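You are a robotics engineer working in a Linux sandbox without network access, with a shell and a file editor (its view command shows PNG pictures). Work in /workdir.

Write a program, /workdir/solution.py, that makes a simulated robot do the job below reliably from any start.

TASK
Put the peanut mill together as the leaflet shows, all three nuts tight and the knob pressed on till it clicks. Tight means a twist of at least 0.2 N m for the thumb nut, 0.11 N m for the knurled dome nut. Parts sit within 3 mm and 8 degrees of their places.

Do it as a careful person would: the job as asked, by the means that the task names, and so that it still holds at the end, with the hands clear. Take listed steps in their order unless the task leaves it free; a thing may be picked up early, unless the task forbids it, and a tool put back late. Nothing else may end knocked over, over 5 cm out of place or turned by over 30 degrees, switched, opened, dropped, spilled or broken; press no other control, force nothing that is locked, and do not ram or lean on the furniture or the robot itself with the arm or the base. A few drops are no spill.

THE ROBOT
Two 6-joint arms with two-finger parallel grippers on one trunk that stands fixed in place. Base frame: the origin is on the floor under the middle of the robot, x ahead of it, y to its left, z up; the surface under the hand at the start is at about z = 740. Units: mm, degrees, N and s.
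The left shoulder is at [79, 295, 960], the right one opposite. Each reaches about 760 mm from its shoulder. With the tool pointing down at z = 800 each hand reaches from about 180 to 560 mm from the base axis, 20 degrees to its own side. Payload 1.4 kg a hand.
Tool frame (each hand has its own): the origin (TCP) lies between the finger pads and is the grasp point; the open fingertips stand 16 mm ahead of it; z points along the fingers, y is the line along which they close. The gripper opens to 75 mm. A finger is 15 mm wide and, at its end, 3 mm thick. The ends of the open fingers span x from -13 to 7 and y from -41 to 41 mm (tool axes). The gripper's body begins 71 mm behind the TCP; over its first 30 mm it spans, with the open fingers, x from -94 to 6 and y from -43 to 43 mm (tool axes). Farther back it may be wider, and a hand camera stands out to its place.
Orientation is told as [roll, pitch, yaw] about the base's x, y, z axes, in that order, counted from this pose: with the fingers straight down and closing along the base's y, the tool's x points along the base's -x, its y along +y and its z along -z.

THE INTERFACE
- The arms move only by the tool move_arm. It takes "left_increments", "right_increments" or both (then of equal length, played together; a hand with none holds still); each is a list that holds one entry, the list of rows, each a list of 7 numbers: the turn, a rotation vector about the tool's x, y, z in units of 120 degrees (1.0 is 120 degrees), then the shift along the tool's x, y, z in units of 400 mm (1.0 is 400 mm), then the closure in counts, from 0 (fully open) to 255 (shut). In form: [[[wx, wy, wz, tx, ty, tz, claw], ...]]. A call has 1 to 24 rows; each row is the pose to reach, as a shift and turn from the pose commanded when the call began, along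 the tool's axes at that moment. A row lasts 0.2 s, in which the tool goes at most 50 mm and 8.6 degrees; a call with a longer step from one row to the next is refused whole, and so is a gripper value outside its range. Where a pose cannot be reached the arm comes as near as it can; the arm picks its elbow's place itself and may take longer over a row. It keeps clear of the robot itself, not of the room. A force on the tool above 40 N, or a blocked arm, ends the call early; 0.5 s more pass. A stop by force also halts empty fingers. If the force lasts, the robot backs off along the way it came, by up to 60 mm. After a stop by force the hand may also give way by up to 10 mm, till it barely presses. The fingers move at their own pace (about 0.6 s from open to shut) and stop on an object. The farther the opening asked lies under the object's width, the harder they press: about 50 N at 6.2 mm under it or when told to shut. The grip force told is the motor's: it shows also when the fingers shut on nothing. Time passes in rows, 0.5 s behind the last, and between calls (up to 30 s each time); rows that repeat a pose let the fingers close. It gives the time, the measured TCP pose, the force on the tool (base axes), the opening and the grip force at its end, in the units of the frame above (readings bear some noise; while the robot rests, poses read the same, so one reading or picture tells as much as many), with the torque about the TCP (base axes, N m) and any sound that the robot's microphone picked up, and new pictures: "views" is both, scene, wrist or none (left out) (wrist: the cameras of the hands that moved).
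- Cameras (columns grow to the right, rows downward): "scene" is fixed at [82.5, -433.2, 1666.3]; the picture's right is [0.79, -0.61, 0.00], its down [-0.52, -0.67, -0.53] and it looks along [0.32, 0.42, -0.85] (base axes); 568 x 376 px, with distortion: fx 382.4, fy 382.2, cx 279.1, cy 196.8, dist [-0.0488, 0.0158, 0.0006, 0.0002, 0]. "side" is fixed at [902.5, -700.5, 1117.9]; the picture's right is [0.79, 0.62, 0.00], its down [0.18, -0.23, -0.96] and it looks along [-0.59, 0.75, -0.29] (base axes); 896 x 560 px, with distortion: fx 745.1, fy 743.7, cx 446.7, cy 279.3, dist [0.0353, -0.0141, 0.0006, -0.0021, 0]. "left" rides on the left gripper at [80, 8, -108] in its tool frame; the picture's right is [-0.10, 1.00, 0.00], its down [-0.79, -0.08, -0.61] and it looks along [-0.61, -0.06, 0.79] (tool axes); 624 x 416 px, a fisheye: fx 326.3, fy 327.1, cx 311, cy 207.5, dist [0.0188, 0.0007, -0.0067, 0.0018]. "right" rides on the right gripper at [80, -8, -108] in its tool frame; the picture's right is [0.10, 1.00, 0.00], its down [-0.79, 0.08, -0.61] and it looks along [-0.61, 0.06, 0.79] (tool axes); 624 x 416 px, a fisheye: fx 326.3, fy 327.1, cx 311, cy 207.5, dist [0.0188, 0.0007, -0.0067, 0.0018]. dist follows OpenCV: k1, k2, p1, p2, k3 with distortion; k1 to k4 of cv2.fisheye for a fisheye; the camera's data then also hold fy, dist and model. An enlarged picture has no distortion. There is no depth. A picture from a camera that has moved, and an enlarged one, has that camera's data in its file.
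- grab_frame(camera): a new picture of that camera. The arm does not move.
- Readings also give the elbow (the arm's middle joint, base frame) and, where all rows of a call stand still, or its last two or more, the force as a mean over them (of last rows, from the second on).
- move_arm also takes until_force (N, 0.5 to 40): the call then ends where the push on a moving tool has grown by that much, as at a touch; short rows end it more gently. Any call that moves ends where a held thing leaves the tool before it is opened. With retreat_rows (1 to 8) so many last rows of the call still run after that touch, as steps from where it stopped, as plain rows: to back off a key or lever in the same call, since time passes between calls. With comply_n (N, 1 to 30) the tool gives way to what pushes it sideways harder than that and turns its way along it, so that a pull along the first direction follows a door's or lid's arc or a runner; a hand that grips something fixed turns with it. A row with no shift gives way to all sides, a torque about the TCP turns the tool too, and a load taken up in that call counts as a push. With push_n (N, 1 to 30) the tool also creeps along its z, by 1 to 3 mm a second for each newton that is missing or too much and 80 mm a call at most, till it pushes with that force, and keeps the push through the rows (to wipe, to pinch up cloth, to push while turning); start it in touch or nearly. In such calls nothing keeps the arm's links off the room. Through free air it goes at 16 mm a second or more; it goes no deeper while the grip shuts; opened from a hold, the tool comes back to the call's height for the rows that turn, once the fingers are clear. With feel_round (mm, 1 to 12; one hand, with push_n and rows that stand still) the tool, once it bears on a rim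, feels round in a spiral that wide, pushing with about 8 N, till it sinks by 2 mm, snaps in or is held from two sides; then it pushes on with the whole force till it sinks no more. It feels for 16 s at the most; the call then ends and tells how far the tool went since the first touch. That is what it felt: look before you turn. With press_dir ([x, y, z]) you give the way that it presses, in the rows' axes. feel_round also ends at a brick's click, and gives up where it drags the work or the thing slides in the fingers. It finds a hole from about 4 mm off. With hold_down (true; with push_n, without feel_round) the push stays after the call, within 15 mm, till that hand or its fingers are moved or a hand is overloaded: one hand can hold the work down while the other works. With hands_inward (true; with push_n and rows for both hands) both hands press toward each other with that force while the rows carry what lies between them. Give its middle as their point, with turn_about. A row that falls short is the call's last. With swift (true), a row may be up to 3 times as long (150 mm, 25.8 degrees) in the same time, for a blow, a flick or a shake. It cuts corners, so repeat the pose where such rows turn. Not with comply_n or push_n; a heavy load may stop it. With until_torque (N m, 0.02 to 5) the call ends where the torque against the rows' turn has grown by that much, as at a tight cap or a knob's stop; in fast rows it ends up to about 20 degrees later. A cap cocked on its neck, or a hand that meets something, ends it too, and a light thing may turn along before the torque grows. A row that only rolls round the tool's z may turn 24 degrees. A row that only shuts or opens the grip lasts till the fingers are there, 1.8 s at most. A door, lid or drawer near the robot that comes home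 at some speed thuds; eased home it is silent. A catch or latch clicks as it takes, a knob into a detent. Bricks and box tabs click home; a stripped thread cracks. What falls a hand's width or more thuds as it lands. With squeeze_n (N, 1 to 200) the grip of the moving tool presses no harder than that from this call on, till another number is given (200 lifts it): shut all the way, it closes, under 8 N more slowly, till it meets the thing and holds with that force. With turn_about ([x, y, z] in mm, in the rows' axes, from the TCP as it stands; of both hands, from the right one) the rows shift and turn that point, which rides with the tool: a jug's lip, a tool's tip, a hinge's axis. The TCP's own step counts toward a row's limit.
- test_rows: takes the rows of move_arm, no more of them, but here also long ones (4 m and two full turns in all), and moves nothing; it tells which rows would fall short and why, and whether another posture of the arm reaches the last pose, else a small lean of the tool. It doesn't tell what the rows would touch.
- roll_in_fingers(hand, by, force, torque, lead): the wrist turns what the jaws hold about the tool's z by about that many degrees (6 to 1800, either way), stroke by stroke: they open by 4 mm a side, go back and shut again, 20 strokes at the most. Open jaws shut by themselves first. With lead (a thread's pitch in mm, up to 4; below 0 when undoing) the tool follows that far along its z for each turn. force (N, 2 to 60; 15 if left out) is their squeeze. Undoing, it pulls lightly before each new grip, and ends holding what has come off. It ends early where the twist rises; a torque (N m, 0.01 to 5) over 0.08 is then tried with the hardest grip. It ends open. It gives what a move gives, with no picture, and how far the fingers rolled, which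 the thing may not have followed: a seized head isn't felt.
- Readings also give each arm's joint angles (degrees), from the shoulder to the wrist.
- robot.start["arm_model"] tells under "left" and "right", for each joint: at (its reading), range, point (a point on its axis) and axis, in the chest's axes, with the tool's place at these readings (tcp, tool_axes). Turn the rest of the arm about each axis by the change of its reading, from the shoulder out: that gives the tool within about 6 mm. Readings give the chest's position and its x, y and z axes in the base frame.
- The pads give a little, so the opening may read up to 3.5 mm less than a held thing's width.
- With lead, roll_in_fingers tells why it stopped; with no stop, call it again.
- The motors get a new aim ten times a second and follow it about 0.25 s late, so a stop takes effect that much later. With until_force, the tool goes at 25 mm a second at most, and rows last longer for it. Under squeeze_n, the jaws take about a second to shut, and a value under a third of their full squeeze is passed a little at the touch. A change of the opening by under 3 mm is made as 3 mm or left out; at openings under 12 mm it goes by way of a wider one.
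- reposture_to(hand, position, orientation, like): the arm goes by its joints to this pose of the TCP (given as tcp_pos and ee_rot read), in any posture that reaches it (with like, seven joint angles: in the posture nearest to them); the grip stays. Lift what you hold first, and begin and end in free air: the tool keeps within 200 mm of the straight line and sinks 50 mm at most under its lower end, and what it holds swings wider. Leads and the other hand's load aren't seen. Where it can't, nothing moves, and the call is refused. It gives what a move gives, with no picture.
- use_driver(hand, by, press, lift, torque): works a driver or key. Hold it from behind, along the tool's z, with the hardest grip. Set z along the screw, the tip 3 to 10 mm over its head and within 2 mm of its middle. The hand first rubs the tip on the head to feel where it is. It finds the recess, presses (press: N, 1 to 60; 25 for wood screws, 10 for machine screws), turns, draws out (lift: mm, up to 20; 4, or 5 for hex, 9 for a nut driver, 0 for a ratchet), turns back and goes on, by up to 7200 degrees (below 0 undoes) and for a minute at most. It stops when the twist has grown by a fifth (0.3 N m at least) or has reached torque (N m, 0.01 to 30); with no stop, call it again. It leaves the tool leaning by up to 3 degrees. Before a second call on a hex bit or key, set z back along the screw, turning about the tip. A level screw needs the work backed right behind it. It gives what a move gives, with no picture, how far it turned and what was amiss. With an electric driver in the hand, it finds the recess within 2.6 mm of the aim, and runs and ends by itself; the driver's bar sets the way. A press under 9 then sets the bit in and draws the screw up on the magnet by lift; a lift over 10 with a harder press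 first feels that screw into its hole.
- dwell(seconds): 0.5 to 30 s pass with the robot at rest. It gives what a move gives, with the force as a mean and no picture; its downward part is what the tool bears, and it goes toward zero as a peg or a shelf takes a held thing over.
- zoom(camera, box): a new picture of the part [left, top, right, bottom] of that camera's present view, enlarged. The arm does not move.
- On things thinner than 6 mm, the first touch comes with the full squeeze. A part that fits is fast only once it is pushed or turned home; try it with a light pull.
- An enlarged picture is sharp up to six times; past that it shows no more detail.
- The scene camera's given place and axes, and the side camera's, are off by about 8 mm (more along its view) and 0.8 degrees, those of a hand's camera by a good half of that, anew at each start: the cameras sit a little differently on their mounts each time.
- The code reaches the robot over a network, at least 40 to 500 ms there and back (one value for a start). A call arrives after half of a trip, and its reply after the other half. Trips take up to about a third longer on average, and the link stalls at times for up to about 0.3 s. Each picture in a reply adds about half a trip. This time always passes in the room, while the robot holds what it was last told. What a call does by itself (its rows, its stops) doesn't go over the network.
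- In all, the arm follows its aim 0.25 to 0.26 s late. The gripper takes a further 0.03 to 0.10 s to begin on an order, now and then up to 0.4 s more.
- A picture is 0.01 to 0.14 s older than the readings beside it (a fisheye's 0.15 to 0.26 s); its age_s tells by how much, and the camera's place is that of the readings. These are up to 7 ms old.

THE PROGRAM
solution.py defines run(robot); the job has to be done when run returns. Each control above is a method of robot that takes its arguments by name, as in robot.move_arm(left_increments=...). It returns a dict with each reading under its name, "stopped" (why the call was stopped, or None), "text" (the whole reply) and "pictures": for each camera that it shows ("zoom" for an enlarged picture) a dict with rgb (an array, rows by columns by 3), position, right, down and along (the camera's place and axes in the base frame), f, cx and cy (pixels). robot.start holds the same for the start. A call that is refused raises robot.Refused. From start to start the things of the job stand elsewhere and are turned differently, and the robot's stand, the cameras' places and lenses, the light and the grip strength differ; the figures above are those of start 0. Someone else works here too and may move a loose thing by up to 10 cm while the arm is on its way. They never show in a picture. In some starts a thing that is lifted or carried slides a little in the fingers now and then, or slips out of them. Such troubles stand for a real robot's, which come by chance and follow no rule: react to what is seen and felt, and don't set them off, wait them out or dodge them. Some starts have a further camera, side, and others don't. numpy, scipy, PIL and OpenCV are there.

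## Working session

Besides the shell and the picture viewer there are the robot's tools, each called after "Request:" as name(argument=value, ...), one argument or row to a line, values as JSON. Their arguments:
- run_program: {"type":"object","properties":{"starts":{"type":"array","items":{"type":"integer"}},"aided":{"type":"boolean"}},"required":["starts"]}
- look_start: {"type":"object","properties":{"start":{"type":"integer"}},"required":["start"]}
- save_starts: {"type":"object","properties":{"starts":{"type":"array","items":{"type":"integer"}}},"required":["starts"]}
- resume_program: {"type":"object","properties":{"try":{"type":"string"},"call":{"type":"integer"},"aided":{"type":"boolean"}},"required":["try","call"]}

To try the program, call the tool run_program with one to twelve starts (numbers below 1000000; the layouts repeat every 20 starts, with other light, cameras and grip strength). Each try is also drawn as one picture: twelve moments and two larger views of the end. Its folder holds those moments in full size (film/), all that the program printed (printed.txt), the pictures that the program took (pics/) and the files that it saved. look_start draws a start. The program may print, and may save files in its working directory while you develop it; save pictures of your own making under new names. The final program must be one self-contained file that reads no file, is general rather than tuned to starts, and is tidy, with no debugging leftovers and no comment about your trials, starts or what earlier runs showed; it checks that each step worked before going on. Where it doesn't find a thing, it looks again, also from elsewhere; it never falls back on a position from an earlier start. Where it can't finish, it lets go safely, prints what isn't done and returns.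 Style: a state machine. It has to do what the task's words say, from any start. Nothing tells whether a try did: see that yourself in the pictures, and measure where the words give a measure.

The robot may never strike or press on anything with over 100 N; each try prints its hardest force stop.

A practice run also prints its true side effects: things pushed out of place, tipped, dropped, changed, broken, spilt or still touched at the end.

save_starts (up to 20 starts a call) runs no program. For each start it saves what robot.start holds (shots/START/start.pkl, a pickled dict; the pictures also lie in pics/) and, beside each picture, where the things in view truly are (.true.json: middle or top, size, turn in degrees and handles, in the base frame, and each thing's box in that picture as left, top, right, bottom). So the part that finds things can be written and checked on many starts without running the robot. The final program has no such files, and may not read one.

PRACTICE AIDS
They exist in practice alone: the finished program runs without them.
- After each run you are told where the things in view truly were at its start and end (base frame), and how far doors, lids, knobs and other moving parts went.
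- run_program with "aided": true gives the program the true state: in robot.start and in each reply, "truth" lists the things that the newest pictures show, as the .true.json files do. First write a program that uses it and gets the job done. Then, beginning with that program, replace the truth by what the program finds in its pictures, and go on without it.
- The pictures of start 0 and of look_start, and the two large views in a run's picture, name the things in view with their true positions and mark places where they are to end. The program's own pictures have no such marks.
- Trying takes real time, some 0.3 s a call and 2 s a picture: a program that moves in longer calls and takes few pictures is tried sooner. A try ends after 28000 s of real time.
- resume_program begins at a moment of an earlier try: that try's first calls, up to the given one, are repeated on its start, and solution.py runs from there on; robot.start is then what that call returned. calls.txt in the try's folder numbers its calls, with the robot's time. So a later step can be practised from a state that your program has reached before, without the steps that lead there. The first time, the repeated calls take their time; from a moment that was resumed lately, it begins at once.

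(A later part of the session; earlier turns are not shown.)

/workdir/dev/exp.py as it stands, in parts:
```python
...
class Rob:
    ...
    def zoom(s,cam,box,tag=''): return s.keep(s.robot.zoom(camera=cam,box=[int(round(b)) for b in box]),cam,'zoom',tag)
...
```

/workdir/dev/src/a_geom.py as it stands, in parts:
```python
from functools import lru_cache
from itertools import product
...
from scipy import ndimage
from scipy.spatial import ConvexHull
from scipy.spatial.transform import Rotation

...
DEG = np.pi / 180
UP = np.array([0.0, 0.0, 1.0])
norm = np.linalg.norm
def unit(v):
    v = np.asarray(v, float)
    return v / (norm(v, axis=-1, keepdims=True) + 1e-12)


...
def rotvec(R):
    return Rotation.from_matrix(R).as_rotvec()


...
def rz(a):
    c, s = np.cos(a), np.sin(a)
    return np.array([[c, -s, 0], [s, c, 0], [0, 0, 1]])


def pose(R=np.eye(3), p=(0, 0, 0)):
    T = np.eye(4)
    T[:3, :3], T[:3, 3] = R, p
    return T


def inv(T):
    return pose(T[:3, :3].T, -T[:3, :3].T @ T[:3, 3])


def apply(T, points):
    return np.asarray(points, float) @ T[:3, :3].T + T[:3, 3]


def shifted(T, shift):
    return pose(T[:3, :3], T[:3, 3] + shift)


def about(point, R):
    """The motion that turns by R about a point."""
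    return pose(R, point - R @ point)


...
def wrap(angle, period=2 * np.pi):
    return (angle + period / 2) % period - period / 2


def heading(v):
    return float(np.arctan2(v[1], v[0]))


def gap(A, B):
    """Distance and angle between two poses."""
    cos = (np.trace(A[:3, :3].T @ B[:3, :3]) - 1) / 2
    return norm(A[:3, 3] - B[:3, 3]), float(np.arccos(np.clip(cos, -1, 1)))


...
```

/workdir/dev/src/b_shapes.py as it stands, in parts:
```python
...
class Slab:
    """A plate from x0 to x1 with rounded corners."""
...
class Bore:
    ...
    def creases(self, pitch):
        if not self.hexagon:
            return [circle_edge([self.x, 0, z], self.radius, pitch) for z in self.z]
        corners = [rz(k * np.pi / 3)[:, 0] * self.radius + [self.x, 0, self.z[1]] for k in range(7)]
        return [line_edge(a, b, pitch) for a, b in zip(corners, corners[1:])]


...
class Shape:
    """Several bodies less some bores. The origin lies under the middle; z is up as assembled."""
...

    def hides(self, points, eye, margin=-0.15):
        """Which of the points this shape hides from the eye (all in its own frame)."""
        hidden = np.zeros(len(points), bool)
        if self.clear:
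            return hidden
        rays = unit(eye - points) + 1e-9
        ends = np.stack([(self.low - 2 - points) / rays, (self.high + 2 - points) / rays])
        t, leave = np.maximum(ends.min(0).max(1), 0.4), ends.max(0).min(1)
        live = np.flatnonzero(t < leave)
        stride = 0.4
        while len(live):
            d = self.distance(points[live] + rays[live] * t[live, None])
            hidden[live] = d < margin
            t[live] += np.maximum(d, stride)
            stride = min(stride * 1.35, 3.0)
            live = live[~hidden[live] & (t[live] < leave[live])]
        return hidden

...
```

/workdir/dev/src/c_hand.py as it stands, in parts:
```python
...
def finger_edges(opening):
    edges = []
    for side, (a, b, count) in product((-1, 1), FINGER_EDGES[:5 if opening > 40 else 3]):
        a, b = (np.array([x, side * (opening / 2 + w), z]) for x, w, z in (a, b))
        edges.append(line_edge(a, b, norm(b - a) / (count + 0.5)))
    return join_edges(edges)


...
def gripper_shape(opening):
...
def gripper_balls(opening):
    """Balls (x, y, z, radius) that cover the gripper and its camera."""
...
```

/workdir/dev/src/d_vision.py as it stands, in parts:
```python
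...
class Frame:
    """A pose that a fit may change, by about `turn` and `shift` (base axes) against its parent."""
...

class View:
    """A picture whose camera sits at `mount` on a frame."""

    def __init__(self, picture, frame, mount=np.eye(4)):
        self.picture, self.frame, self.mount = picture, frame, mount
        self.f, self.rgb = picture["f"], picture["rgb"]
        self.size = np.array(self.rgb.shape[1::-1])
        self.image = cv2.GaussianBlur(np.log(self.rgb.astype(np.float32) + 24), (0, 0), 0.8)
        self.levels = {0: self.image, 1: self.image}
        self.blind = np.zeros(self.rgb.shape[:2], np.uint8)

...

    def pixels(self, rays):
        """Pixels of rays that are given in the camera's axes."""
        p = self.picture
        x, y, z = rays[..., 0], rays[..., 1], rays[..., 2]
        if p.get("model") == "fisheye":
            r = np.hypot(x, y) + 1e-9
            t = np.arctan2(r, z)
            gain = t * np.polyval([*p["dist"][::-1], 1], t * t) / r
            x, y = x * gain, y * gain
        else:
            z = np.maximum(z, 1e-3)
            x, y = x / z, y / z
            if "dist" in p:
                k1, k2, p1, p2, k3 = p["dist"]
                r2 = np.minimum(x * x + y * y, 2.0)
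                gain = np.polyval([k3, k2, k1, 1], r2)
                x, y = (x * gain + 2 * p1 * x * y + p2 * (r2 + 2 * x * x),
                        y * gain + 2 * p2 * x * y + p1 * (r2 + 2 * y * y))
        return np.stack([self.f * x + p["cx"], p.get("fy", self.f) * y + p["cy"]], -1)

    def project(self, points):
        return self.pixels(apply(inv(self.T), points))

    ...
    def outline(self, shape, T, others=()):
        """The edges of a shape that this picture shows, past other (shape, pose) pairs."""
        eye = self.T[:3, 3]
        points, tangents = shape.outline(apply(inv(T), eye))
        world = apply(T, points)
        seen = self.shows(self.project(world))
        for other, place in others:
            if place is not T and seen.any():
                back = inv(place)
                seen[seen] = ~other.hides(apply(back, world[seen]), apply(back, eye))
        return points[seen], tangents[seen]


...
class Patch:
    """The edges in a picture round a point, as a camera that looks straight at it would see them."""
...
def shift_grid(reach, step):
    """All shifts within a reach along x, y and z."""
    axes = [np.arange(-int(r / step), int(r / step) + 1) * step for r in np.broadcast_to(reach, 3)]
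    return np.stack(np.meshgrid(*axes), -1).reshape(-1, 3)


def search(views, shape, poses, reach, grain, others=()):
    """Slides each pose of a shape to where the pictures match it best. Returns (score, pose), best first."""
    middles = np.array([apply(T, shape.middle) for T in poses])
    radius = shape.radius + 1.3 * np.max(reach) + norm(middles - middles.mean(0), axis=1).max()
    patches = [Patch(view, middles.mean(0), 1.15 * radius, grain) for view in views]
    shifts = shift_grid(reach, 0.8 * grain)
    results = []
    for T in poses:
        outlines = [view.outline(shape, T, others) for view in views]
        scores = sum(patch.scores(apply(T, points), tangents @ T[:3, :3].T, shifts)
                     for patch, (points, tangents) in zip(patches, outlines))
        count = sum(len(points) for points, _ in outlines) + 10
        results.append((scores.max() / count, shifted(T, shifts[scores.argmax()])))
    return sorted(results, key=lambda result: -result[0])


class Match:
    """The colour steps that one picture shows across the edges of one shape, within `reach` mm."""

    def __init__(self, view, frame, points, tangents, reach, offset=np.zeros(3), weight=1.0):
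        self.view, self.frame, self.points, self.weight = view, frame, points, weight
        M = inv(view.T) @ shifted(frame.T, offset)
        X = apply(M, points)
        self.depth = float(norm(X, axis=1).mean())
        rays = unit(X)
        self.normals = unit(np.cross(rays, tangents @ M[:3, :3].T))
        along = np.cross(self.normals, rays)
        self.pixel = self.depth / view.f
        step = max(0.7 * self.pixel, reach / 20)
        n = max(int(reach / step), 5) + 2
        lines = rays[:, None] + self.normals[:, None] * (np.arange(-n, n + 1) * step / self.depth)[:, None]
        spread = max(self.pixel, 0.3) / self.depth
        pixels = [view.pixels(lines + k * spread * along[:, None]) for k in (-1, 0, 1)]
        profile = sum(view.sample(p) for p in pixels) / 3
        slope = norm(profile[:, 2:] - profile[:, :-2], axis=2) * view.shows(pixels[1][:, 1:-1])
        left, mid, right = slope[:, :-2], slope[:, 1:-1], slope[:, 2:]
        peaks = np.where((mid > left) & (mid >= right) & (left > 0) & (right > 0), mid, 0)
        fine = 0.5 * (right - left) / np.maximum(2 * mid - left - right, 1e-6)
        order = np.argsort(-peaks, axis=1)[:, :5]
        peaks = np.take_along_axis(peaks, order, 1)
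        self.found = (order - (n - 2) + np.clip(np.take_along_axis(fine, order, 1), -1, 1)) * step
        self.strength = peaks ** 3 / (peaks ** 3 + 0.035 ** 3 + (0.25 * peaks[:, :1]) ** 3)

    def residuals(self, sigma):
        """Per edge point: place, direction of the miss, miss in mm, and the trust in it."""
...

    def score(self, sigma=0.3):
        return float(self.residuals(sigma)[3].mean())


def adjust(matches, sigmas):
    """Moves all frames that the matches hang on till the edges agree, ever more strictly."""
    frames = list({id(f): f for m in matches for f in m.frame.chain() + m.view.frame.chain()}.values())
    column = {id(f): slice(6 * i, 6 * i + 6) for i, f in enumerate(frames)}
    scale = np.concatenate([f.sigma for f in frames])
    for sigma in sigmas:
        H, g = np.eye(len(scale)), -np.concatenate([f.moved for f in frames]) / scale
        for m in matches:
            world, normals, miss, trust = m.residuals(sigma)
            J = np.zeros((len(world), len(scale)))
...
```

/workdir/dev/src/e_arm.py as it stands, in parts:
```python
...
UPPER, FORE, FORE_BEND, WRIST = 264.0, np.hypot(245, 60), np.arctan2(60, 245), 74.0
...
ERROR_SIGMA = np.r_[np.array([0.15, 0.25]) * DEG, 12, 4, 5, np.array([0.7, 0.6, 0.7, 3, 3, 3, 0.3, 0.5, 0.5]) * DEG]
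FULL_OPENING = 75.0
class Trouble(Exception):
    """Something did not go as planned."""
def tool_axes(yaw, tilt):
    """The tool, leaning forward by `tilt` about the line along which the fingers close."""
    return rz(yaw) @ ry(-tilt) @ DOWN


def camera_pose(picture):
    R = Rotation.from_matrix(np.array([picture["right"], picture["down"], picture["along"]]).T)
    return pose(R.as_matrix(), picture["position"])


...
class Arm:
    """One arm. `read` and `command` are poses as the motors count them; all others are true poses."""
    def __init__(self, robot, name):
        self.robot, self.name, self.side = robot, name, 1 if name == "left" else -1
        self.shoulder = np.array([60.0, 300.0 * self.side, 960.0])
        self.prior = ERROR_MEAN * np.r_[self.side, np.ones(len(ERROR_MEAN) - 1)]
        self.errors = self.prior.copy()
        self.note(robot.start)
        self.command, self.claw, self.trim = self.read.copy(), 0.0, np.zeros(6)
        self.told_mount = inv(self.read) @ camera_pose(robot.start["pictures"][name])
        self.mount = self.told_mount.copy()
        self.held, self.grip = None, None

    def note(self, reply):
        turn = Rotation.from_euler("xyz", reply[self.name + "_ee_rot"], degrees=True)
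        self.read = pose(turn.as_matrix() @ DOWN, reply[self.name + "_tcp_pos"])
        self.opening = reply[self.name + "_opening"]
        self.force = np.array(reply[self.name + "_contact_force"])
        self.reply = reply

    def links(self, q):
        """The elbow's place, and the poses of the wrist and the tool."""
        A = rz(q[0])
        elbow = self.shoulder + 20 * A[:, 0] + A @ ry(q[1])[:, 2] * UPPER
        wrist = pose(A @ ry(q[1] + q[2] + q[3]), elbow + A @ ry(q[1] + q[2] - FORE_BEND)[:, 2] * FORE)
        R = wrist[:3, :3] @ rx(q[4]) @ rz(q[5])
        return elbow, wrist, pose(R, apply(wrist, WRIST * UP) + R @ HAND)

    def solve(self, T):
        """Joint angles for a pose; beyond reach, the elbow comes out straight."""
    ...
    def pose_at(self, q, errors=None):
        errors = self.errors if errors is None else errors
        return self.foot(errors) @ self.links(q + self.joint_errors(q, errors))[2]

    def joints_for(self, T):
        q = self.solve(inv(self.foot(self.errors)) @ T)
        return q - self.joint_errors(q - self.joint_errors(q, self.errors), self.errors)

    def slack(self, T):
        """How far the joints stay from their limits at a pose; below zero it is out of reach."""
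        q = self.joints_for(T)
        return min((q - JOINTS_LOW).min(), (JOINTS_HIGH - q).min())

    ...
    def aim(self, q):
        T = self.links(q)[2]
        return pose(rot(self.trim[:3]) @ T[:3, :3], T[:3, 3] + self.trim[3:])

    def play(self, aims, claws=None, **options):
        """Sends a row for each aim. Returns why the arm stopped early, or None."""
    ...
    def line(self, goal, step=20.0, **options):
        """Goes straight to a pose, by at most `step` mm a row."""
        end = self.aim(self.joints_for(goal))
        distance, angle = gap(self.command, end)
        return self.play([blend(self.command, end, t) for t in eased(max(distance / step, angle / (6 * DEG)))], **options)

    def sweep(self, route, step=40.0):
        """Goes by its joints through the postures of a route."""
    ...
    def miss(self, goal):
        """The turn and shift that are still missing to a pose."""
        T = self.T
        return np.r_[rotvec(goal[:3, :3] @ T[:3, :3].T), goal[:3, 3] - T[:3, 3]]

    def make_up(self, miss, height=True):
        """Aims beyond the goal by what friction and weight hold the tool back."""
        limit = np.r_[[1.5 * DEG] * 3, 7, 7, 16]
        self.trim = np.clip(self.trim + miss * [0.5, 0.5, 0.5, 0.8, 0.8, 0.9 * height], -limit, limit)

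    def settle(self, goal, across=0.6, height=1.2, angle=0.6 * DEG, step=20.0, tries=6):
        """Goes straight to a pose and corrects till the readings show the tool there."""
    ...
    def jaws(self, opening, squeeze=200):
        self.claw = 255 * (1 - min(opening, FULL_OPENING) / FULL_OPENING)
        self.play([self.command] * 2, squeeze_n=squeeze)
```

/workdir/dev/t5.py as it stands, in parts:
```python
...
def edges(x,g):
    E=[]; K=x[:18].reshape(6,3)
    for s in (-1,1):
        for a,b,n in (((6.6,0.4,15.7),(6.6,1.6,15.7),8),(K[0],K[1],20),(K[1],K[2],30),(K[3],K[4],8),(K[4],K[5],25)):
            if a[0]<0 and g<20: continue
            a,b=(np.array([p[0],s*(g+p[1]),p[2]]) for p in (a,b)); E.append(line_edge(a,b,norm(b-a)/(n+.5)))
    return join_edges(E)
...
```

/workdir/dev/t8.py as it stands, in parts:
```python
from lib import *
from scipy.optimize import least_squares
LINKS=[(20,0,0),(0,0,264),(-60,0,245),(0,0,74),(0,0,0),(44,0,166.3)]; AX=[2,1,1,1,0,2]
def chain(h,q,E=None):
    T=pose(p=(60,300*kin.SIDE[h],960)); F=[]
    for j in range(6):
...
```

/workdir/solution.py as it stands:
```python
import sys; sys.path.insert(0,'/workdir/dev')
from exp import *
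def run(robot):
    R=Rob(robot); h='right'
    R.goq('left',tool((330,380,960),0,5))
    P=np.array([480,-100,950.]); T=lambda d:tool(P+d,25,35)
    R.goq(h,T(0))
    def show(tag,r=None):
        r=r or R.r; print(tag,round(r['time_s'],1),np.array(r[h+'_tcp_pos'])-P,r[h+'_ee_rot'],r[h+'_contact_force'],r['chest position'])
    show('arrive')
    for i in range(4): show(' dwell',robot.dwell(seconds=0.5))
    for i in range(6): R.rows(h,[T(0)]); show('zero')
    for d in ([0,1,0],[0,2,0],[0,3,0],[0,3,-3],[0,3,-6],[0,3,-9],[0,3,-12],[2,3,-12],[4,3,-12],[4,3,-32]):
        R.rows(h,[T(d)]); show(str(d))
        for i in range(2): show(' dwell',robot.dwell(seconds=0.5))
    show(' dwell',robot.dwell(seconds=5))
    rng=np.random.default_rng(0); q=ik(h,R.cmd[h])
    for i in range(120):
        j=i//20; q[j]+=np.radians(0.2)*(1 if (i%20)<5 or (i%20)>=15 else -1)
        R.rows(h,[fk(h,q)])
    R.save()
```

```bash
cd /workdir/dev && cat > src/f_scene.py <<'E'
# ----------------------------------------------------------------------------
# What is known of the room, and ways through it.
# ----------------------------------------------------------------------------

TABLE = 740.0
CHEST = Shape([Slab(-100, 125, 720, 1, 700, 905), Slab(0, 115, 110, 1, 900, 1010, 300), Slab(0, 115, 110, 1, 900, 1010, -300)], pitch=30)


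class Thing:
    def __init__(self, name, kind):
        self.name, self.kind, self.shape = name, kind, SHAPES[kind]
        self.T = None

    @property
    def middle(self):
        return apply(self.T, self.shape.middle)


def carried(T, balls):
    return np.c_[apply(T, balls[:, :3]), balls[:, 3]]


def arm_balls(arm, T):
    """Balls that cover the forearm and the wrist when the tool is at a pose."""
    elbow, wrist, _ = arm.links(arm.solve(T))
    centres = np.vstack([np.linspace(elbow, wrist[:3, 3], 5), apply(wrist, [(0, 0, WRIST), (-60, 0, WRIST)])])
    return np.c_[centres, np.full(len(centres), 44.0)]


def room(balls, bodies, enough=40.0):
    """The smallest gap between balls and (shape, pose) pairs or the table, up to `enough`."""
    least = min(enough, (balls[:, 2] - balls[:, 3]).min() - TABLE)
    for shape, T in bodies:
        local = apply(inv(T), balls[:, :3])
        near = np.maximum(shape.low - local, local - shape.high).max(1) - balls[:, 3] < least + 4
        if near.any():
            least = min(least, (shape.distance(local[near]) - balls[near, 3]).min())
    return least


class Balls:
    """Balls as an obstacle."""

    def __init__(self, balls):
        self.balls = balls
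        self.low, self.high = (balls[:, :3] - balls[:, 3:]).min(0), (balls[:, :3] + balls[:, 3:]).max(0)

    def distance(self, P):
        return (cdist(P, self.balls[:, :3]) - self.balls[:, 3]).min(1)


def arm_body(arm, T, opening=FULL_OPENING):
    """An arm as an obstacle for the other one."""
    hand = gripper_balls(round(opening))
    hand = np.vstack([hand[:-13:9], hand[-13:]]) + [0, 0, 0, 12]
    return Balls(np.vstack([carried(T, hand), arm_balls(arm, T) + [0, 0, 0, 12]])), np.eye(4)


class Scene:
    def __init__(self, robot):
        self.robot = robot
        self.arms = [Arm(robot, "left"), Arm(robot, "right")]
        self.things = {}
        self.furniture = [(CHEST, np.eye(4))]

    def other(self, arm):
        return self.arms[arm is self.arms[0]]

    def bodies(self, *left_out):
        return [(t.shape, t.T) for t in self.things.values() if t.T is not None and t not in left_out]

    def obstacles(self, arm, *left_out):
        other = self.other(arm)
        load = [(other.held.shape, other.T @ other.grip)] if other.held and other.held not in left_out else []
        return self.bodies(*left_out) + self.furniture + [arm_body(other, other.T, other.opening)] + load

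    def clearance(self, arm, T, obstacles, opening=None):
        """The gap round an arm, with what it holds, at a pose."""
        balls = [carried(T, gripper_balls(round(opening or arm.opening))), arm_balls(arm, T)]
        if arm.held:
            balls.append(carried(T @ arm.grip, arm.held.shape.balls))
        return room(np.vstack(balls), obstacles)

    def raised(self, arm, T, height):
        """A posture over a pose, drawn back as far as the arm's reach demands."""
        T = shifted(T, UP * max(height - T[2, 3], 0))
        back = -unit((T[:3, 3] - arm.shoulder) * [1, 1, 0])
        return next((arm.joints_for(shifted(T, back * d)) for d in (0, 15, -15, 30, -30, 60, -60, 100, 150)
                     if arm.slack(shifted(T, back * d)) > 0), None)

    def passable(self, arm, route, obstacles, ends, margin):
        """Whether a route keeps the margin, which may shrink toward the gaps that its two ends have."""
        for here, there in zip(route, route[1:]):
            distance, angle = gap(arm.pose_at(here), arm.pose_at(there))
            count = int(max(distance / 16, angle / (6 * DEG))) + 1
            for k in sorted(range(1, count + 1), key=lambda k: k * 0.618 % 1):
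                T = arm.pose_at(here + (there - here) * k / count)
                needed = min([margin] + [least - 1.5 + 0.12 * gap(T, end)[0] for end, least in ends])
                if self.clearance(arm, T, obstacles) < needed:
                    return False
        return True

    def route(self, arm, goal):
        obstacles = self.obstacles(arm)
        ends = [(T, self.clearance(arm, T, obstacles)) for T in (arm.T, goal)]
        lowest = min(arm.T[2, 3], goal[2, 3])
        detours = [[], [arm.joints_for(rest_pose(arm))]]
        for margin, detour, height in product((20, 9), detours, [0, *np.arange(lowest + 40, 1090, 40)]):
            vias = [self.raised(arm, T, height) for T in (arm.T, goal)]
            if any(q is None for q in vias):
                continue
            route = [arm.q, vias[0], *detour, vias[1], arm.joints_for(goal)]
            route = [q for q, after in zip(route, route[1:]) if norm(q - after) > 0.01] + route[-1:]
            if self.passable(arm, route, obstacles, ends, margin):
                return route[1:] or route
        raise Trouble(f"no free way for the {arm.name} arm")

    def travel(self, arm, goal):
        stop = arm.sweep(self.route(arm, goal), 28.0 if arm.held else 42.0)
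        if stop:
            raise Trouble(f"the {arm.name} arm was stopped on its way: {stop}")


def rest_pose(arm):
    return pose(tool_axes(0, 20 * DEG), [340, 370 * arm.side, 980])
E
cat > src/g_look.py <<'E'
# ----------------------------------------------------------------------------
# Looking with the hand cameras, and calibrating them and the arms.
# ----------------------------------------------------------------------------

PLAY = 0.15 * DEG, 0.9  # how far a calibrated tool may be from where it is reckoned


def view_pose(arm, target, distance, zenith, yaw, aside=20 * DEG):
    """The tool pose whose camera sees a target `aside` from the direction of the fingers."""
    R = tool_axes(yaw, zenith - aside)
    return pose(R, target - distance * tool_axes(yaw, zenith)[:, 2] - R @ arm.mount[:3, 3])


def snap(scene, arm, centre=None, radius=0.0, frame=None):
    """A hand camera's view: all of it, or a ball in it enlarged."""
    if centre is None:
        picture = scene.robot.grab_frame(camera=arm.name)["pictures"][arm.name]
    else:
        local = apply(inv(arm.T @ arm.mount), centre)
        size = np.array(arm.lens["rgb"].shape[1::-1])
        half = np.clip(arm.lens["f"] * np.arctan(radius / norm(local)), size[0] / 12, size[1] / 2 - 1)
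        middle = np.clip(lens_pixels(arm.lens, local), half, size - half)
        box = np.r_[middle - half, middle + half].round().astype(int).tolist()
        picture = scene.robot.zoom(camera=arm.name, box=box)["pictures"]["zoom"]
    arm.read = camera_pose(picture) @ inv(arm.told_mount)
    view = View(picture, frame or Frame(arm.T, *PLAY), arm.mount)
    other = scene.other(arm)
    view.hands = [(gripper_shape(round(arm.opening)), view.frame), (gripper_shape(round(other.opening)), Frame(other.T))]
    return view


def fit(views, placed, reaches, others=()):
    """Fits (shape, frame) pairs to pictures, looking ever less far for their edges. Returns the last matches."""
    for reach in reaches:
        bodies = [(shape, frame.T) for shape, frame in placed] + list(others)
        outlines = [(view, frame, *view.outline(shape, frame.T, bodies)) for view in views for shape, frame in placed]
        matches = [Match(*outline, reach) for outline in outlines if len(outline[2]) > 7]
        if matches:
            adjust(matches, reach * np.array([0.4, 0.3, 0.22, 0.16]))
    return matches


def agreement(matches, frame=None):
    """The share of a frame's edge points that the pictures confirm, from 0 to 1."""
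    trust = [m.residuals(0.3)[3] for m in matches if frame in (None, m.frame)]
    return float(np.concatenate(trust).mean() / 0.87) if trust else 0.0


def calibrate_camera(scene, arm):
    """Finds the camera's place on the gripper from the edges of the fingers."""
    tool, camera = Frame(np.eye(4)), Frame(arm.told_mount, 0.3 * DEG, 8.0)
    tips = lens_pixels(arm.lens, apply(inv(arm.told_mount), [0, 0, 0]))
    box = np.r_[tips - [150, 85], tips + [150, 85]].round().astype(int).tolist()
    shots = []
    for opening in (20, 48, FULL_OPENING):
        arm.jaws(opening)
        picture = scene.robot.zoom(camera=arm.name, box=box)["pictures"]["zoom"]
        shots.append((View(picture, camera), *finger_edges(arm.opening)))
    patches = [Patch(view, np.zeros(3), 125, 0.7) for view, _, _ in shots]
    across = shift_grid((12, 12, 0), 0.6) @ camera.T[:3, :3].T
    depths = np.outer(np.arange(-24, 25, 2), camera.T[:3, 2])
    scores = np.array([sum(patch.scores(points + depth, tangents, across) for patch, (_, points, tangents) in zip(patches, shots))
                       for depth in depths])
    row, column = np.unravel_index(scores.argmax(), scores.shape)
    camera.T = shifted(camera.T, -depths[row] - across[column])
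    for reach in (3, 2, 1.2, 0.8):
        matches = [Match(view, tool, points, tangents, reach, weight=3) for view, points, tangents in shots]
        adjust(matches, reach * np.array([0.4, 0.3, 0.2]))
    if agreement(matches) < 0.7:
        raise Trouble(f"the {arm.name} camera does not show its fingers clearly")
    arm.mount = camera.T


class Sighting:
    """Where one camera saw the stand, and how surely."""

    def __init__(self, arm, view, stand):
        view.frame = Frame(view.frame.T)
        start = search([view], stand.shape, [stand.T], (45, 45, 0), 2.5)[0][1]
        frame = Frame(start, 4 * DEG, 12.0, pivot=apply(start, [0, 0, 20]))
        matches = fit([view], [(stand.shape, frame)], (10, 6, 3, 1.5))
        self.arm, self.q, self.seen = arm, arm.q, inv(view.frame.T) @ frame.T
        self.agreement = agreement(matches)
        spread = 4 * np.linalg.inv(information(matches, frame.T[:3, 3]) + 1e-6 * np.eye(6))
        self.weights = np.linalg.cholesky(np.linalg.inv(spread + np.diag(np.repeat([0.08 * DEG, 0.5], 3) ** 2))).T

    def stand_pose(self, errors=None):
        return self.arm.pose_at(self.q, errors) @ self.seen


def calibrate_arms(arms, sightings):
    """Sets the arms' errors so that all sightings show one stand, flat on the table. Returns its pose."""
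    first = sightings[0].stand_pose()

    def unpack(x):
        stand = pose(rz(heading(first[:, 0]) + x[0] * DEG), [first[0, 3] + x[1], first[1, 3] + x[2], TABLE])
        return stand, {arm: arm.prior + ERROR_SIGMA * part for arm, part in zip(arms, x[3:].reshape(2, -1))}

    def misses(x):
        stand, errors = unpack(x)
        seen = [s.stand_pose(errors[s.arm]) for s in sightings]
        return np.concatenate([x[3:]] + [s.weights @ np.r_[rotvec(T[:3, :3] @ stand[:3, :3].T), (T - stand)[:3, 3]]
                                         for s, T in zip(sightings, seen)])

    result = least_squares(misses, np.zeros(3 + 2 * len(ERROR_SIGMA)), max_nfev=8)
    stand, errors = unpack(least_squares(misses, result.x, loss="soft_l1", f_scale=2.0, max_nfev=8).x)
    for arm in arms:
        arm.errors = errors[arm]
    return stand
E
python3 - <<'E'
import re
p='/workdir/dev/src/d_vision.py'; s=open(p).read()
a=s.index('    def pixels(self, rays):'); b=s.index('    def project(self, points):')
s=s[:a]+'''    def pixels(self, rays):
        return lens_pixels(self.picture, rays)

'''+s[b:]
s=s.replace('class View:','''def lens_pixels(lens, rays):
    """Pixels of rays that are given in the camera's axes."""
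    x, y, z = rays[..., 0], rays[..., 1], rays[..., 2]
    if lens.get("model") == "fisheye":
        r = np.hypot(x, y) + 1e-9
        t = np.arctan2(r, z)
        gain = t * np.polyval([*lens["dist"][::-1], 1], t * t) / r
    else:
        gain = 1 / np.maximum(z, 1e-3)
    return np.stack([lens["f"] * x * gain + lens["cx"], lens.get("fy", lens["f"]) * y * gain + lens["cy"]], -1)


class View:''')
s=s.replace('''        self.blind = np.zeros''','''        self.hands = []
        self.blind = np.zeros''')
s=s.replace('''        for other, place in others:
            if place is not T and seen.any():
                back = inv(place)
                seen[seen] = ~other.hides(apply(back, world[seen]), apply(back, eye))
''','''        screens = [(other, place, -0.15) for other, place in others if place is not T]
        for other, place, margin in screens + [(hand, frame.T, 0.8) for hand, frame in self.hands]:
            if seen.any():
                back = inv(place)
                seen[seen] = ~other.hides(apply(back, world[seen]), apply(back, eye), margin)
''')
s=s.replace(', offset=np.zeros(3), weight',', weight').replace('shifted(frame.T, offset)','frame.T')
s=s.replace('''    def score(self, sigma=0.3):
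        return float(self.residuals(sigma)[3].mean())
''','''    def score(self, sigma=0.3):
        return float(self.residuals(sigma)[3].mean())


def information(matches, pivot):
    """How firmly the matches fix a turn about the pivot and a shift."""
    total = np.zeros((6, 6))
    for m in matches:
        world, normals, _, trust = m.residuals(0.3)
        J = np.c_[np.cross(world - pivot, normals), normals]
        total += J.T @ (J * trust[:, None]) / (0.35 + m.pixel ** 2)
    return total
''')
open(p,'w').write(s)
p='/workdir/dev/src/a_geom.py'; s=open(p).read()
s=s.replace('from scipy.spatial import ConvexHull\n','from scipy.optimize import least_squares\nfrom scipy.spatial import ConvexHull\nfrom scipy.spatial.distance import cdist\n').replace('import lru_cache','import cached_property, lru_cache')
s=s.replace('''    return Rotation.from_matrix(R).as_rotvec()''','''    sine = np.array([R[2, 1] - R[1, 2], R[0, 2] - R[2, 0], R[1, 0] - R[0, 1]]) / 2
    angle = np.arctan2(norm(sine), (np.trace(R) - 1) / 2)
    return sine / np.sinc(angle / np.pi) if angle < 3 else Rotation.from_matrix(R).as_rotvec()''')
open(p,'w').write(s)
p='/workdir/dev/src/e_arm.py'; s=open(p).read()
s=s.replace('''        self.told_mount = inv(self.read) @ camera_pose(robot.start["pictures"][name])''','''        self.lens = robot.start["pictures"][name]
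        self.told_mount = inv(self.read) @ camera_pose(self.lens)''')
open(p,'w').write(s)
p='/workdir/dev/src/b_shapes.py'; s=open(p).read()
s=s.replace('''    def hides(self''','''    @cached_property
    def balls(self):
        """Balls (x, y, z, radius) that follow the surface."""
        step = 2 * self.pitch
        axes = [np.linspace(a, b, int((b - a) / step) + 2) for a, b in zip(self.low - [3, 3, 0], self.high + [3, 3, 0])]
        points = np.stack(np.meshgrid(*axes), -1).reshape(-1, 3)
        depth = -self.distance(points)
        return np.c_[points, depth][np.abs(depth - 0.3 * step) < 0.6 * step]

    def hides(self''')
s=s.replace('corners = [rz(k * np.pi / 3)','corners = [rz((k + 0.5) * np.pi / 3)')
open(p,'w').write(s)
E
cat > build.py <<'E'
import glob,sys
parts=[open(f).read().strip('\n') for f in sorted(glob.glob('/workdir/dev/src/*.py'))]+[open('/workdir/dev/'+f).read() for f in sys.argv[1:]]
open('/workdir/solution.py','w').write('\n\n\n'.join(parts)+'\n')
compile(open('/workdir/solution.py').read(),'solution.py','exec')
E
cat > x_common.py <<'E'
import os,pickle,time,sys,traceback
cv2.setNumThreads(1)
np.set_printoptions(precision=2,suppress=True,linewidth=190,legacy='1.25')
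START=int(os.getcwd().split('start')[-1].split('_')[0]) if 'start' in os.getcwd() else -1
NAMES={'mill stand':'stand','catch cup':'cup','mill deck':'deck','burr ring':'ring','burr shaft':'shaft','feed auger':'auger','seal ring':'seal','mill hopper':'hopper','hopper lid':'lid','crank spacer':'spacer','mill crank':'crank','thumb nut':'nut','knurled dome nut':'dome','crank knob':'knob','burr board':'board','crank board':'board'}
class Tap:
    """wraps robot: counts calls, keeps truth"""
    def __init__(s,robot):
        s.r=robot; s.start=robot.start; s.Refused=robot.Refused; s.n=0; s.truth={}; s.time=0; s.log=open('calls.log','w'); s.take(robot.start)
    def take(s,r):
        s.time=r.get('time_s',s.time)
        for t in r.get('truth') or []:
            n=NAMES.get(t['name'],t['name'])
            if n=='board': n='board_l' if 'burr' in t['name'] else 'board_r'
            if n=='nut':
                old={k:norm(np.array(v['centre'])-t['centre']) for k,v in s.truth.items() if k.startswith('nut')}
                n=min(old,key=old.get) if old and min(old.values())<2 else getattr(s,'nut',None) or ('nut_l' if t['centre'][1]>s.mid(r) else 'nut_r')
            s.truth[n]=t
    def mid(s,r):
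        for t in list(r['truth'])+list(s.truth.values()):
            if t['name']=='mill stand': return t['centre'][1]
        return 0
    def __getattr__(s,k):
        def f(**kw):
            r=getattr(s.r,k)(**kw); s.n+=1; s.take(r)
            extra=[l for l in r['text'].split('\n') if not l.startswith(('left_','right_','chest','time_s','left joints','right joints'))]
            h='left' if 'left_increments' in kw or kw.get('hand')=='left' else 'right'
            if k not in('zoom','grab_frame'):
                print(s.n,r.get('time_s'),k,h[0],{a:(len(b[0]) if 'incr' in a else b) for a,b in kw.items()},r[h+'_tcp_pos'],r[h+'_ee_rot'],'F',r[h+'_contact_force'],'M',r[h+'_moment'],r[h+'_opening'],r[h+'_grasp_force'],r['stopped'] or '',' / '.join(extra),file=s.log,flush=True)
            s.extra=extra
            return r
        return f
def true_pose(t):
    sh=SHAPES[NAMES[t['name']]]; R=rz(t['yaw']*DEG); c=np.array(t['centre'])-R@sh.middle; c[2]=t['foot_top_z'][0]; return pose(R,c)
def brief(t): return f"{t['centre']} yaw {t['yaw']} tilt {t['tilt']} z {t['foot_top_z']}"
def overlay(name,matches):
    ims=[]
    for v in {id(m.view):m.view for m in matches}.values():
        im=(255*(v.rgb/255)**0.75).astype(np.uint8)
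        for m in matches:
            if m.view is v:
                W,_,_,tr=m.residuals(0.3)
                for u,t in zip(v.project(W),tr): cv2.circle(im,(int(u[0]*16),int(u[1]*16)),12,(0,255,255) if t>0.4 else (255,0,255),-1,cv2.LINE_AA,4)
        ims.append(cv2.copyMakeBorder(im[::-1,::-1],0,max(0,624-im.shape[0]),0,0,0)[:624])
    if ims: cv2.imwrite(name+'.jpg',np.hstack(ims)[...,::-1])
E
cat > x_phys.py <<'E'
def setup(robot):
    R=Tap(robot); sc=Scene(R); 
    def sync(names=None):
        for n,t in R.truth.items():
            if names is None or n in names: sc.things.setdefault(n,Thing(n,NAMES[t['name']])).T=true_pose(t)
    sync(); st=sc.things['stand']; f=f'/workdir/dev/cal/{START}.pkl'
    if os.path.exists(f):
        for a,(e,m) in zip(sc.arms,pickle.load(open(f,'rb'))): a.errors,a.mount=e,m
        return R,sc,sync
    S=[]
    for a in sc.arms: sc.travel(a,rest_pose(a))
    for a in sc.arms:
        X=st.T[:3,3]+[0,0,35]; az=heading(X-a.shoulder)
        for i,(d,zen,da) in enumerate([(330,45,0),(300,45,35),(280,60,20),(280,60,-20),(300,45,-35),(300,32,0)]):
            T=next((T for k in range(0,30,4) for T in [view_pose(a,X,d+k,(zen+k/2)*DEG,az+da*DEG*(1-k/50))] if a.slack(T)>0 and sc.clearance(a,T,sc.obstacles(a))>20),None)
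            if T is None: print('skip',i); continue
            sc.travel(a,T)
            if i==0: t0=time.process_time(); calibrate_camera(sc,a); print('mount',(inv(a.told_mount)@a.mount)[:3,3],time.process_time()-t0)
            a.note(R.dwell(seconds=0.5)); t0=time.process_time()
            s=Sighting(a,snap(sc,a,X,135),st); S.append(s); st.T=calibrate_arms(sc.arms,S)
            print(a.name,i,round(s.agreement,2),st.T[:3,3],round(heading(st.T[:,0])/DEG,2),round(time.process_time()-t0,1))
        sc.travel(a,rest_pose(a))
    for s in S: T=s.stand_pose(); print('  res',rotvec(T[:3,:3]@st.T[:3,:3].T)/DEG,(T-st.T)[:3,3])
    G=true_pose(R.truth['stand']); dy=wrap(heading(G[:,0])-heading(st.T[:,0]),np.pi); W=pose(rz(dy),G[:3,3]-rz(dy)@st.T[:3,3])
    for a in sc.arms:
        a.errors[2:5]=apply(W,a.shoulder+a.errors[2:5])-a.shoulder; a.errors[5]+=dy; print(a.errors[:2]/DEG,a.errors[2:5],a.errors[5:]/DEG)
    pickle.dump([(a.errors,a.mount) for a in sc.arms],open(f,'wb')); sync()
    return R,sc,sync
def grasp_at(P,yaw,tilt,low,pad=(0,9)):
    A=tool_axes(yaw,tilt); c=np.array([pad[0],0,pad[1]]); depth=max(-(A@(np.array(k)-c))[2] for k in ((7,0,16),(-3.5,0,16)))
    return pose(A,P+UP*(low+depth)-A@c)
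def back(T,d): return shifted(T,-d*T[:3,2])
def see(R,sc,a,n,tag,rad=45,P=None):
    snap(sc,a,apply(a.T,[0,0,10]) if P is None else P,rad); print(tag,R.n,n,brief(R.truth[n]),'open',a.opening,'F',a.force)
def drag(R,sc,sync):
    st=sc.things['stand']; a=sc.arms[1]; P=min((apply(st.T,[x,0,0]) for x in POSTS),key=lambda p:norm(p-a.shoulder))
    G=grasp_at(P,heading(P-a.shoulder),35*DEG,24,(-2,3)); print('clear',sc.clearance(a,G,sc.obstacles(a),40),a.slack(G))
    a.jaws(40); sc.travel(a,shifted(G,[0,0,100])); a.settle(G); a.jaws(0); see(R,sc,a,'stand','gripped',90)
    d=unit(P-st.T[:3,3])
    for k in (5,10,15,20,30,45,70):
        print(k,a.line(shifted(G,d*k),4),a.miss(shifted(G,d*k))[3:],a.force)
    see(R,sc,a,'stand','dragged',90); G=shifted(G,d*70); P=P+d*70
    for k in (10,20,35):
        H=about(P,rz(k*DEG))@G; print(k,a.line(H,4),a.miss(H)[:3]/DEG,a.miss(H)[3:],a.reply['right_moment']); see(R,sc,a,'stand','turned',90)
    a.jaws(40); a.line(shifted(a.T,[0,0,110]))
def nut(R,sc,sync):
    st=sc.things['stand']; a=sc.arms[0]; o=sc.arms[1]; R.nut='nut_l'; n=sc.things['nut_l']; P=n.T[:3,3]; th=35*DEG
    G=grasp_at(P,heading(P-a.shoulder),th,3,(1,10.5)); print('clear',sc.clearance(a,G,sc.obstacles(a),45),a.slack(G))
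    a.jaws(45); sc.travel(a,back(G,50)); v=snap(sc,a,n.middle,30); T=search([v],n.shape,[n.T],(8,8,0),0.5)[0][1]; F=Frame(T,0.3*DEG,[5,5,0.5]); M=fit([v],[(n.shape,F)],(2,1)); overlay('pre',M)
    T=a.T@inv(v.frame.T)@F.T; print('seen',T[:3,3]-P,agreement(M)); G=shifted(G,T[:3,3]-P)
    a.settle(G); a.jaws(0); a.held,a.grip=n,inv(a.T)@T; n.T=None; a.line(shifted(G,[0,0,50])); see(R,sc,a,'nut_l','lifted',25)
    Q=min((apply(st.T,[x,0,116]) for x in POSTS),key=lambda p:norm(p-a.shoulder)); q=apply(inv(st.T),Q)
    H=grasp_at(Q,heading(Q-a.shoulder),th,3,(1,10.5)); yaw=heading((H@a.grip)[:,0]); sc.travel(a,shifted(H,[0,0,14]))
    V=next(T for da in (80,70,60,50) for d in (280,250,320) for T in [view_pose(o,Q,d,65*DEG,heading(Q-a.shoulder)+da*DEG)] if o.slack(T)>0 and sc.clearance(o,T,sc.obstacles(o))>15); sc.travel(o,V)
    def measure(tag,wide=False):
        vs=[snap(sc,b,Q,30) for b in (a,o)]; T0=a.T
        if wide: vs+=[snap(sc,b,st.middle,120,v.frame) for b,v in zip((a,o),vs)]
        Fs=Frame(st.T,0.1*DEG,1); Fn=Frame(a.T@a.grip,2*DEG,1.5,parent=vs[0].frame); M=fit(vs,[(st.shape,Fs),(n.shape,Fn)],(4,2,1)); overlay(tag,M)
        a.grip=inv(vs[0].frame.T)@Fn.T; S=T0@inv(vs[0].frame.T)@Fs.T; rel=inv(Fs.T)@Fn.T
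        print(tag,R.n,'rel',rel[:3,3]-q,'axis',rel[:2,2]/DEG,round(agreement(M,Fs),2),round(agreement(M,Fn),2),'S',S[:3,3],brief(R.truth['nut_l']),'F',a.force)
        return lambda z:pose(rz(yaw),apply(S,q)+UP*z)@inv(a.grip)
    goal=measure('m0',True); a.settle(goal(4),0.4); goal=measure('m1'); a.settle(goal(2),0.4)
    for z in (0,-2,-4,-7,-10,-14):
        a.line(goal(z),3); m=a.miss(goal(z)); print(z,m[3:],a.force)
        if m[5]>-1.5: a.make_up(m,False)
        if m[5]<-7: break
    measure('m2'); base=goal(z); axis=(base@a.grip)[:3,3]
    def stroke(a0,a1,dz):
        a.play([a.aim(a.joints_for(shifted(about(axis,rz(k*DEG))@base,UP*dz))) for k in np.linspace(a0,a1,int(abs(a1-a0)/7)+2)[1:]]); print('  stroke',a.T[2,3].round(1),a.force,a.reply['left_moment'],R.extra)
    stroke(0,-40,0); z0=a.T[2,3]-base[2,3]
    for i in range(5):
        stroke(-40,-40,z0); a.jaws(40); stroke(-40,40,z0); a.jaws(0); stroke(40,-40,z0-5); z0=a.T[2,3]-base[2,3]; snap(sc,o,Q,25); print(R.n,brief(R.truth['nut_l']),brief(R.truth['stand']))
    stroke(-40,-40,z0+10); snap(sc,o,Q,25); print('pulled',R.n,brief(R.truth['nut_l'])); stroke(-40,-40,z0); a.jaws(45); a.line(shifted(a.T,[0,0,60]))
def deck(R,sc,sync):
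    a=sc.arms[0]; d=sc.things['deck']; P=d.T[:3,3]
    def best(c,op): return max(((min(sc.clearance(a,T,sc.obstacles(a,d),op),sc.clearance(a,shifted(T,[0,0,30]),sc.obstacles(a,d),op),12)+min(a.slack(T),.2),i,T) for i,T in enumerate(c) if min(a.slack(T),a.slack(shifted(T,[0,0,50])))>0))
    c,i,G=best([grasp_at(P,y*DEG,t*DEG,11.5,(2,12)) for y in range(-60,61,10) for t in (35,40)],26); print(c,i)
    a.jaws(18); sc.travel(a,shifted(G,[0,0,30])); a.settle(shifted(G,[0,0,14])); a.settle(G); see(R,sc,a,'deck','in'); a.jaws(60); see(R,sc,a,'deck','spread'); print(a.reply['left_grasp_force'])
    print(a.line(shifted(G,[0,0,30]),5),a.miss(G)); see(R,sc,a,'deck','lifted',80); a.note(R.dwell(seconds=10)); see(R,sc,a,'deck','later',80); a.line(G,5); a.jaws(18); a.line(shifted(G,[0,0,45])); see(R,sc,a,'deck','left'); sync(['deck'])
    c,i,G=best([grasp_at(apply(d.T,[x,0,0]),heading(d.T[:,0])+y*DEG,t*DEG,11.5,(2,12)) for y in (90,-90) for x in (-55,55) for t in (35,40)],75); print(c,i)
    a.jaws(75); sc.travel(a,shifted(G,[0,0,30])); a.settle(shifted(G,[0,0,14])); v=snap(sc,a,d.middle,100); F=Frame(d.T,0.5*DEG,2); M=fit([v],[(d.shape,F)],(4,2,1),sc.bodies(d)); overlay('deck',M); G=a.T@inv(v.frame.T)@F.T@inv(d.T)@G
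    a.settle(shifted(G,[0,0,12])); a.settle(G); a.jaws(0); see(R,sc,a,'deck','gripped',80)
    print(a.line(shifted(G,[0,0,30]),5),a.miss(G)); see(R,sc,a,'deck','lifted',80); a.note(R.dwell(seconds=10)); see(R,sc,a,'deck','later',80); a.line(G,5); a.jaws(75); a.line(shifted(G,[0,0,45])); see(R,sc,a,'deck','left')
def seal(R,sc,sync):
    a=sc.arms[0]
    for name,low,pad,op in (('seal',-3,(2,12.5),70),('cup',22,(-2,3),72),('auger',8,(0,9),40),('ring',9,(1,10.5),56),('shaft',65,(-2,3),30)):
        t=sc.things[name]; P=t.T[:3,3]
        c,i,G=max((min(sc.clearance(a,T,sc.obstacles(a,t),op),4)-abs(y)/100,y,T) for y in range(-60,61,10) for T in [grasp_at(P,y*DEG,30*DEG,low,pad)] if a.slack(T)>0 and a.slack(back(T,50))>0); print(name,c,i)
        a.jaws(op); sc.travel(a,back(G,50)); v=snap(sc,a,t.middle,t.shape.radius+12); T=search([v],t.shape,[t.T],(8,8,0),0.6)[0][1]; F=Frame(T,0.3*DEG,[5,5,0.5]); M=fit([v],[(t.shape,F)],(2,1)); overlay('pre'+name,M)
        T=a.T@inv(v.frame.T)@F.T; print('seen',T[:3,3]-P,agreement(M)); G=shifted(G,T[:3,3]-P); a.settle(G)
        for f in (4,10,20,200)[:3 if name=='cup' else 4]: a.jaws(0,f); print(f,a.opening,a.reply['left_grasp_force'],R.extra)
        a.line(shifted(G,[0,0,25]),5); see(R,sc,a,name,'lifted',50); a.settle(shifted(G,[0,0,12])); a.line(G,3); a.jaws(op); a.line(back(G,60)); see(R,sc,a,name,'left',50,t.middle)
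def run(robot):
    R,sc,sync=setup(robot)
    {9:nut,6:drag,1:deck,15:seal,17:nut}[START](R,sc,sync)
E
mkdir -p cal; python3 build.py x_common.py x_phys.py
```

```text
(no output)
```

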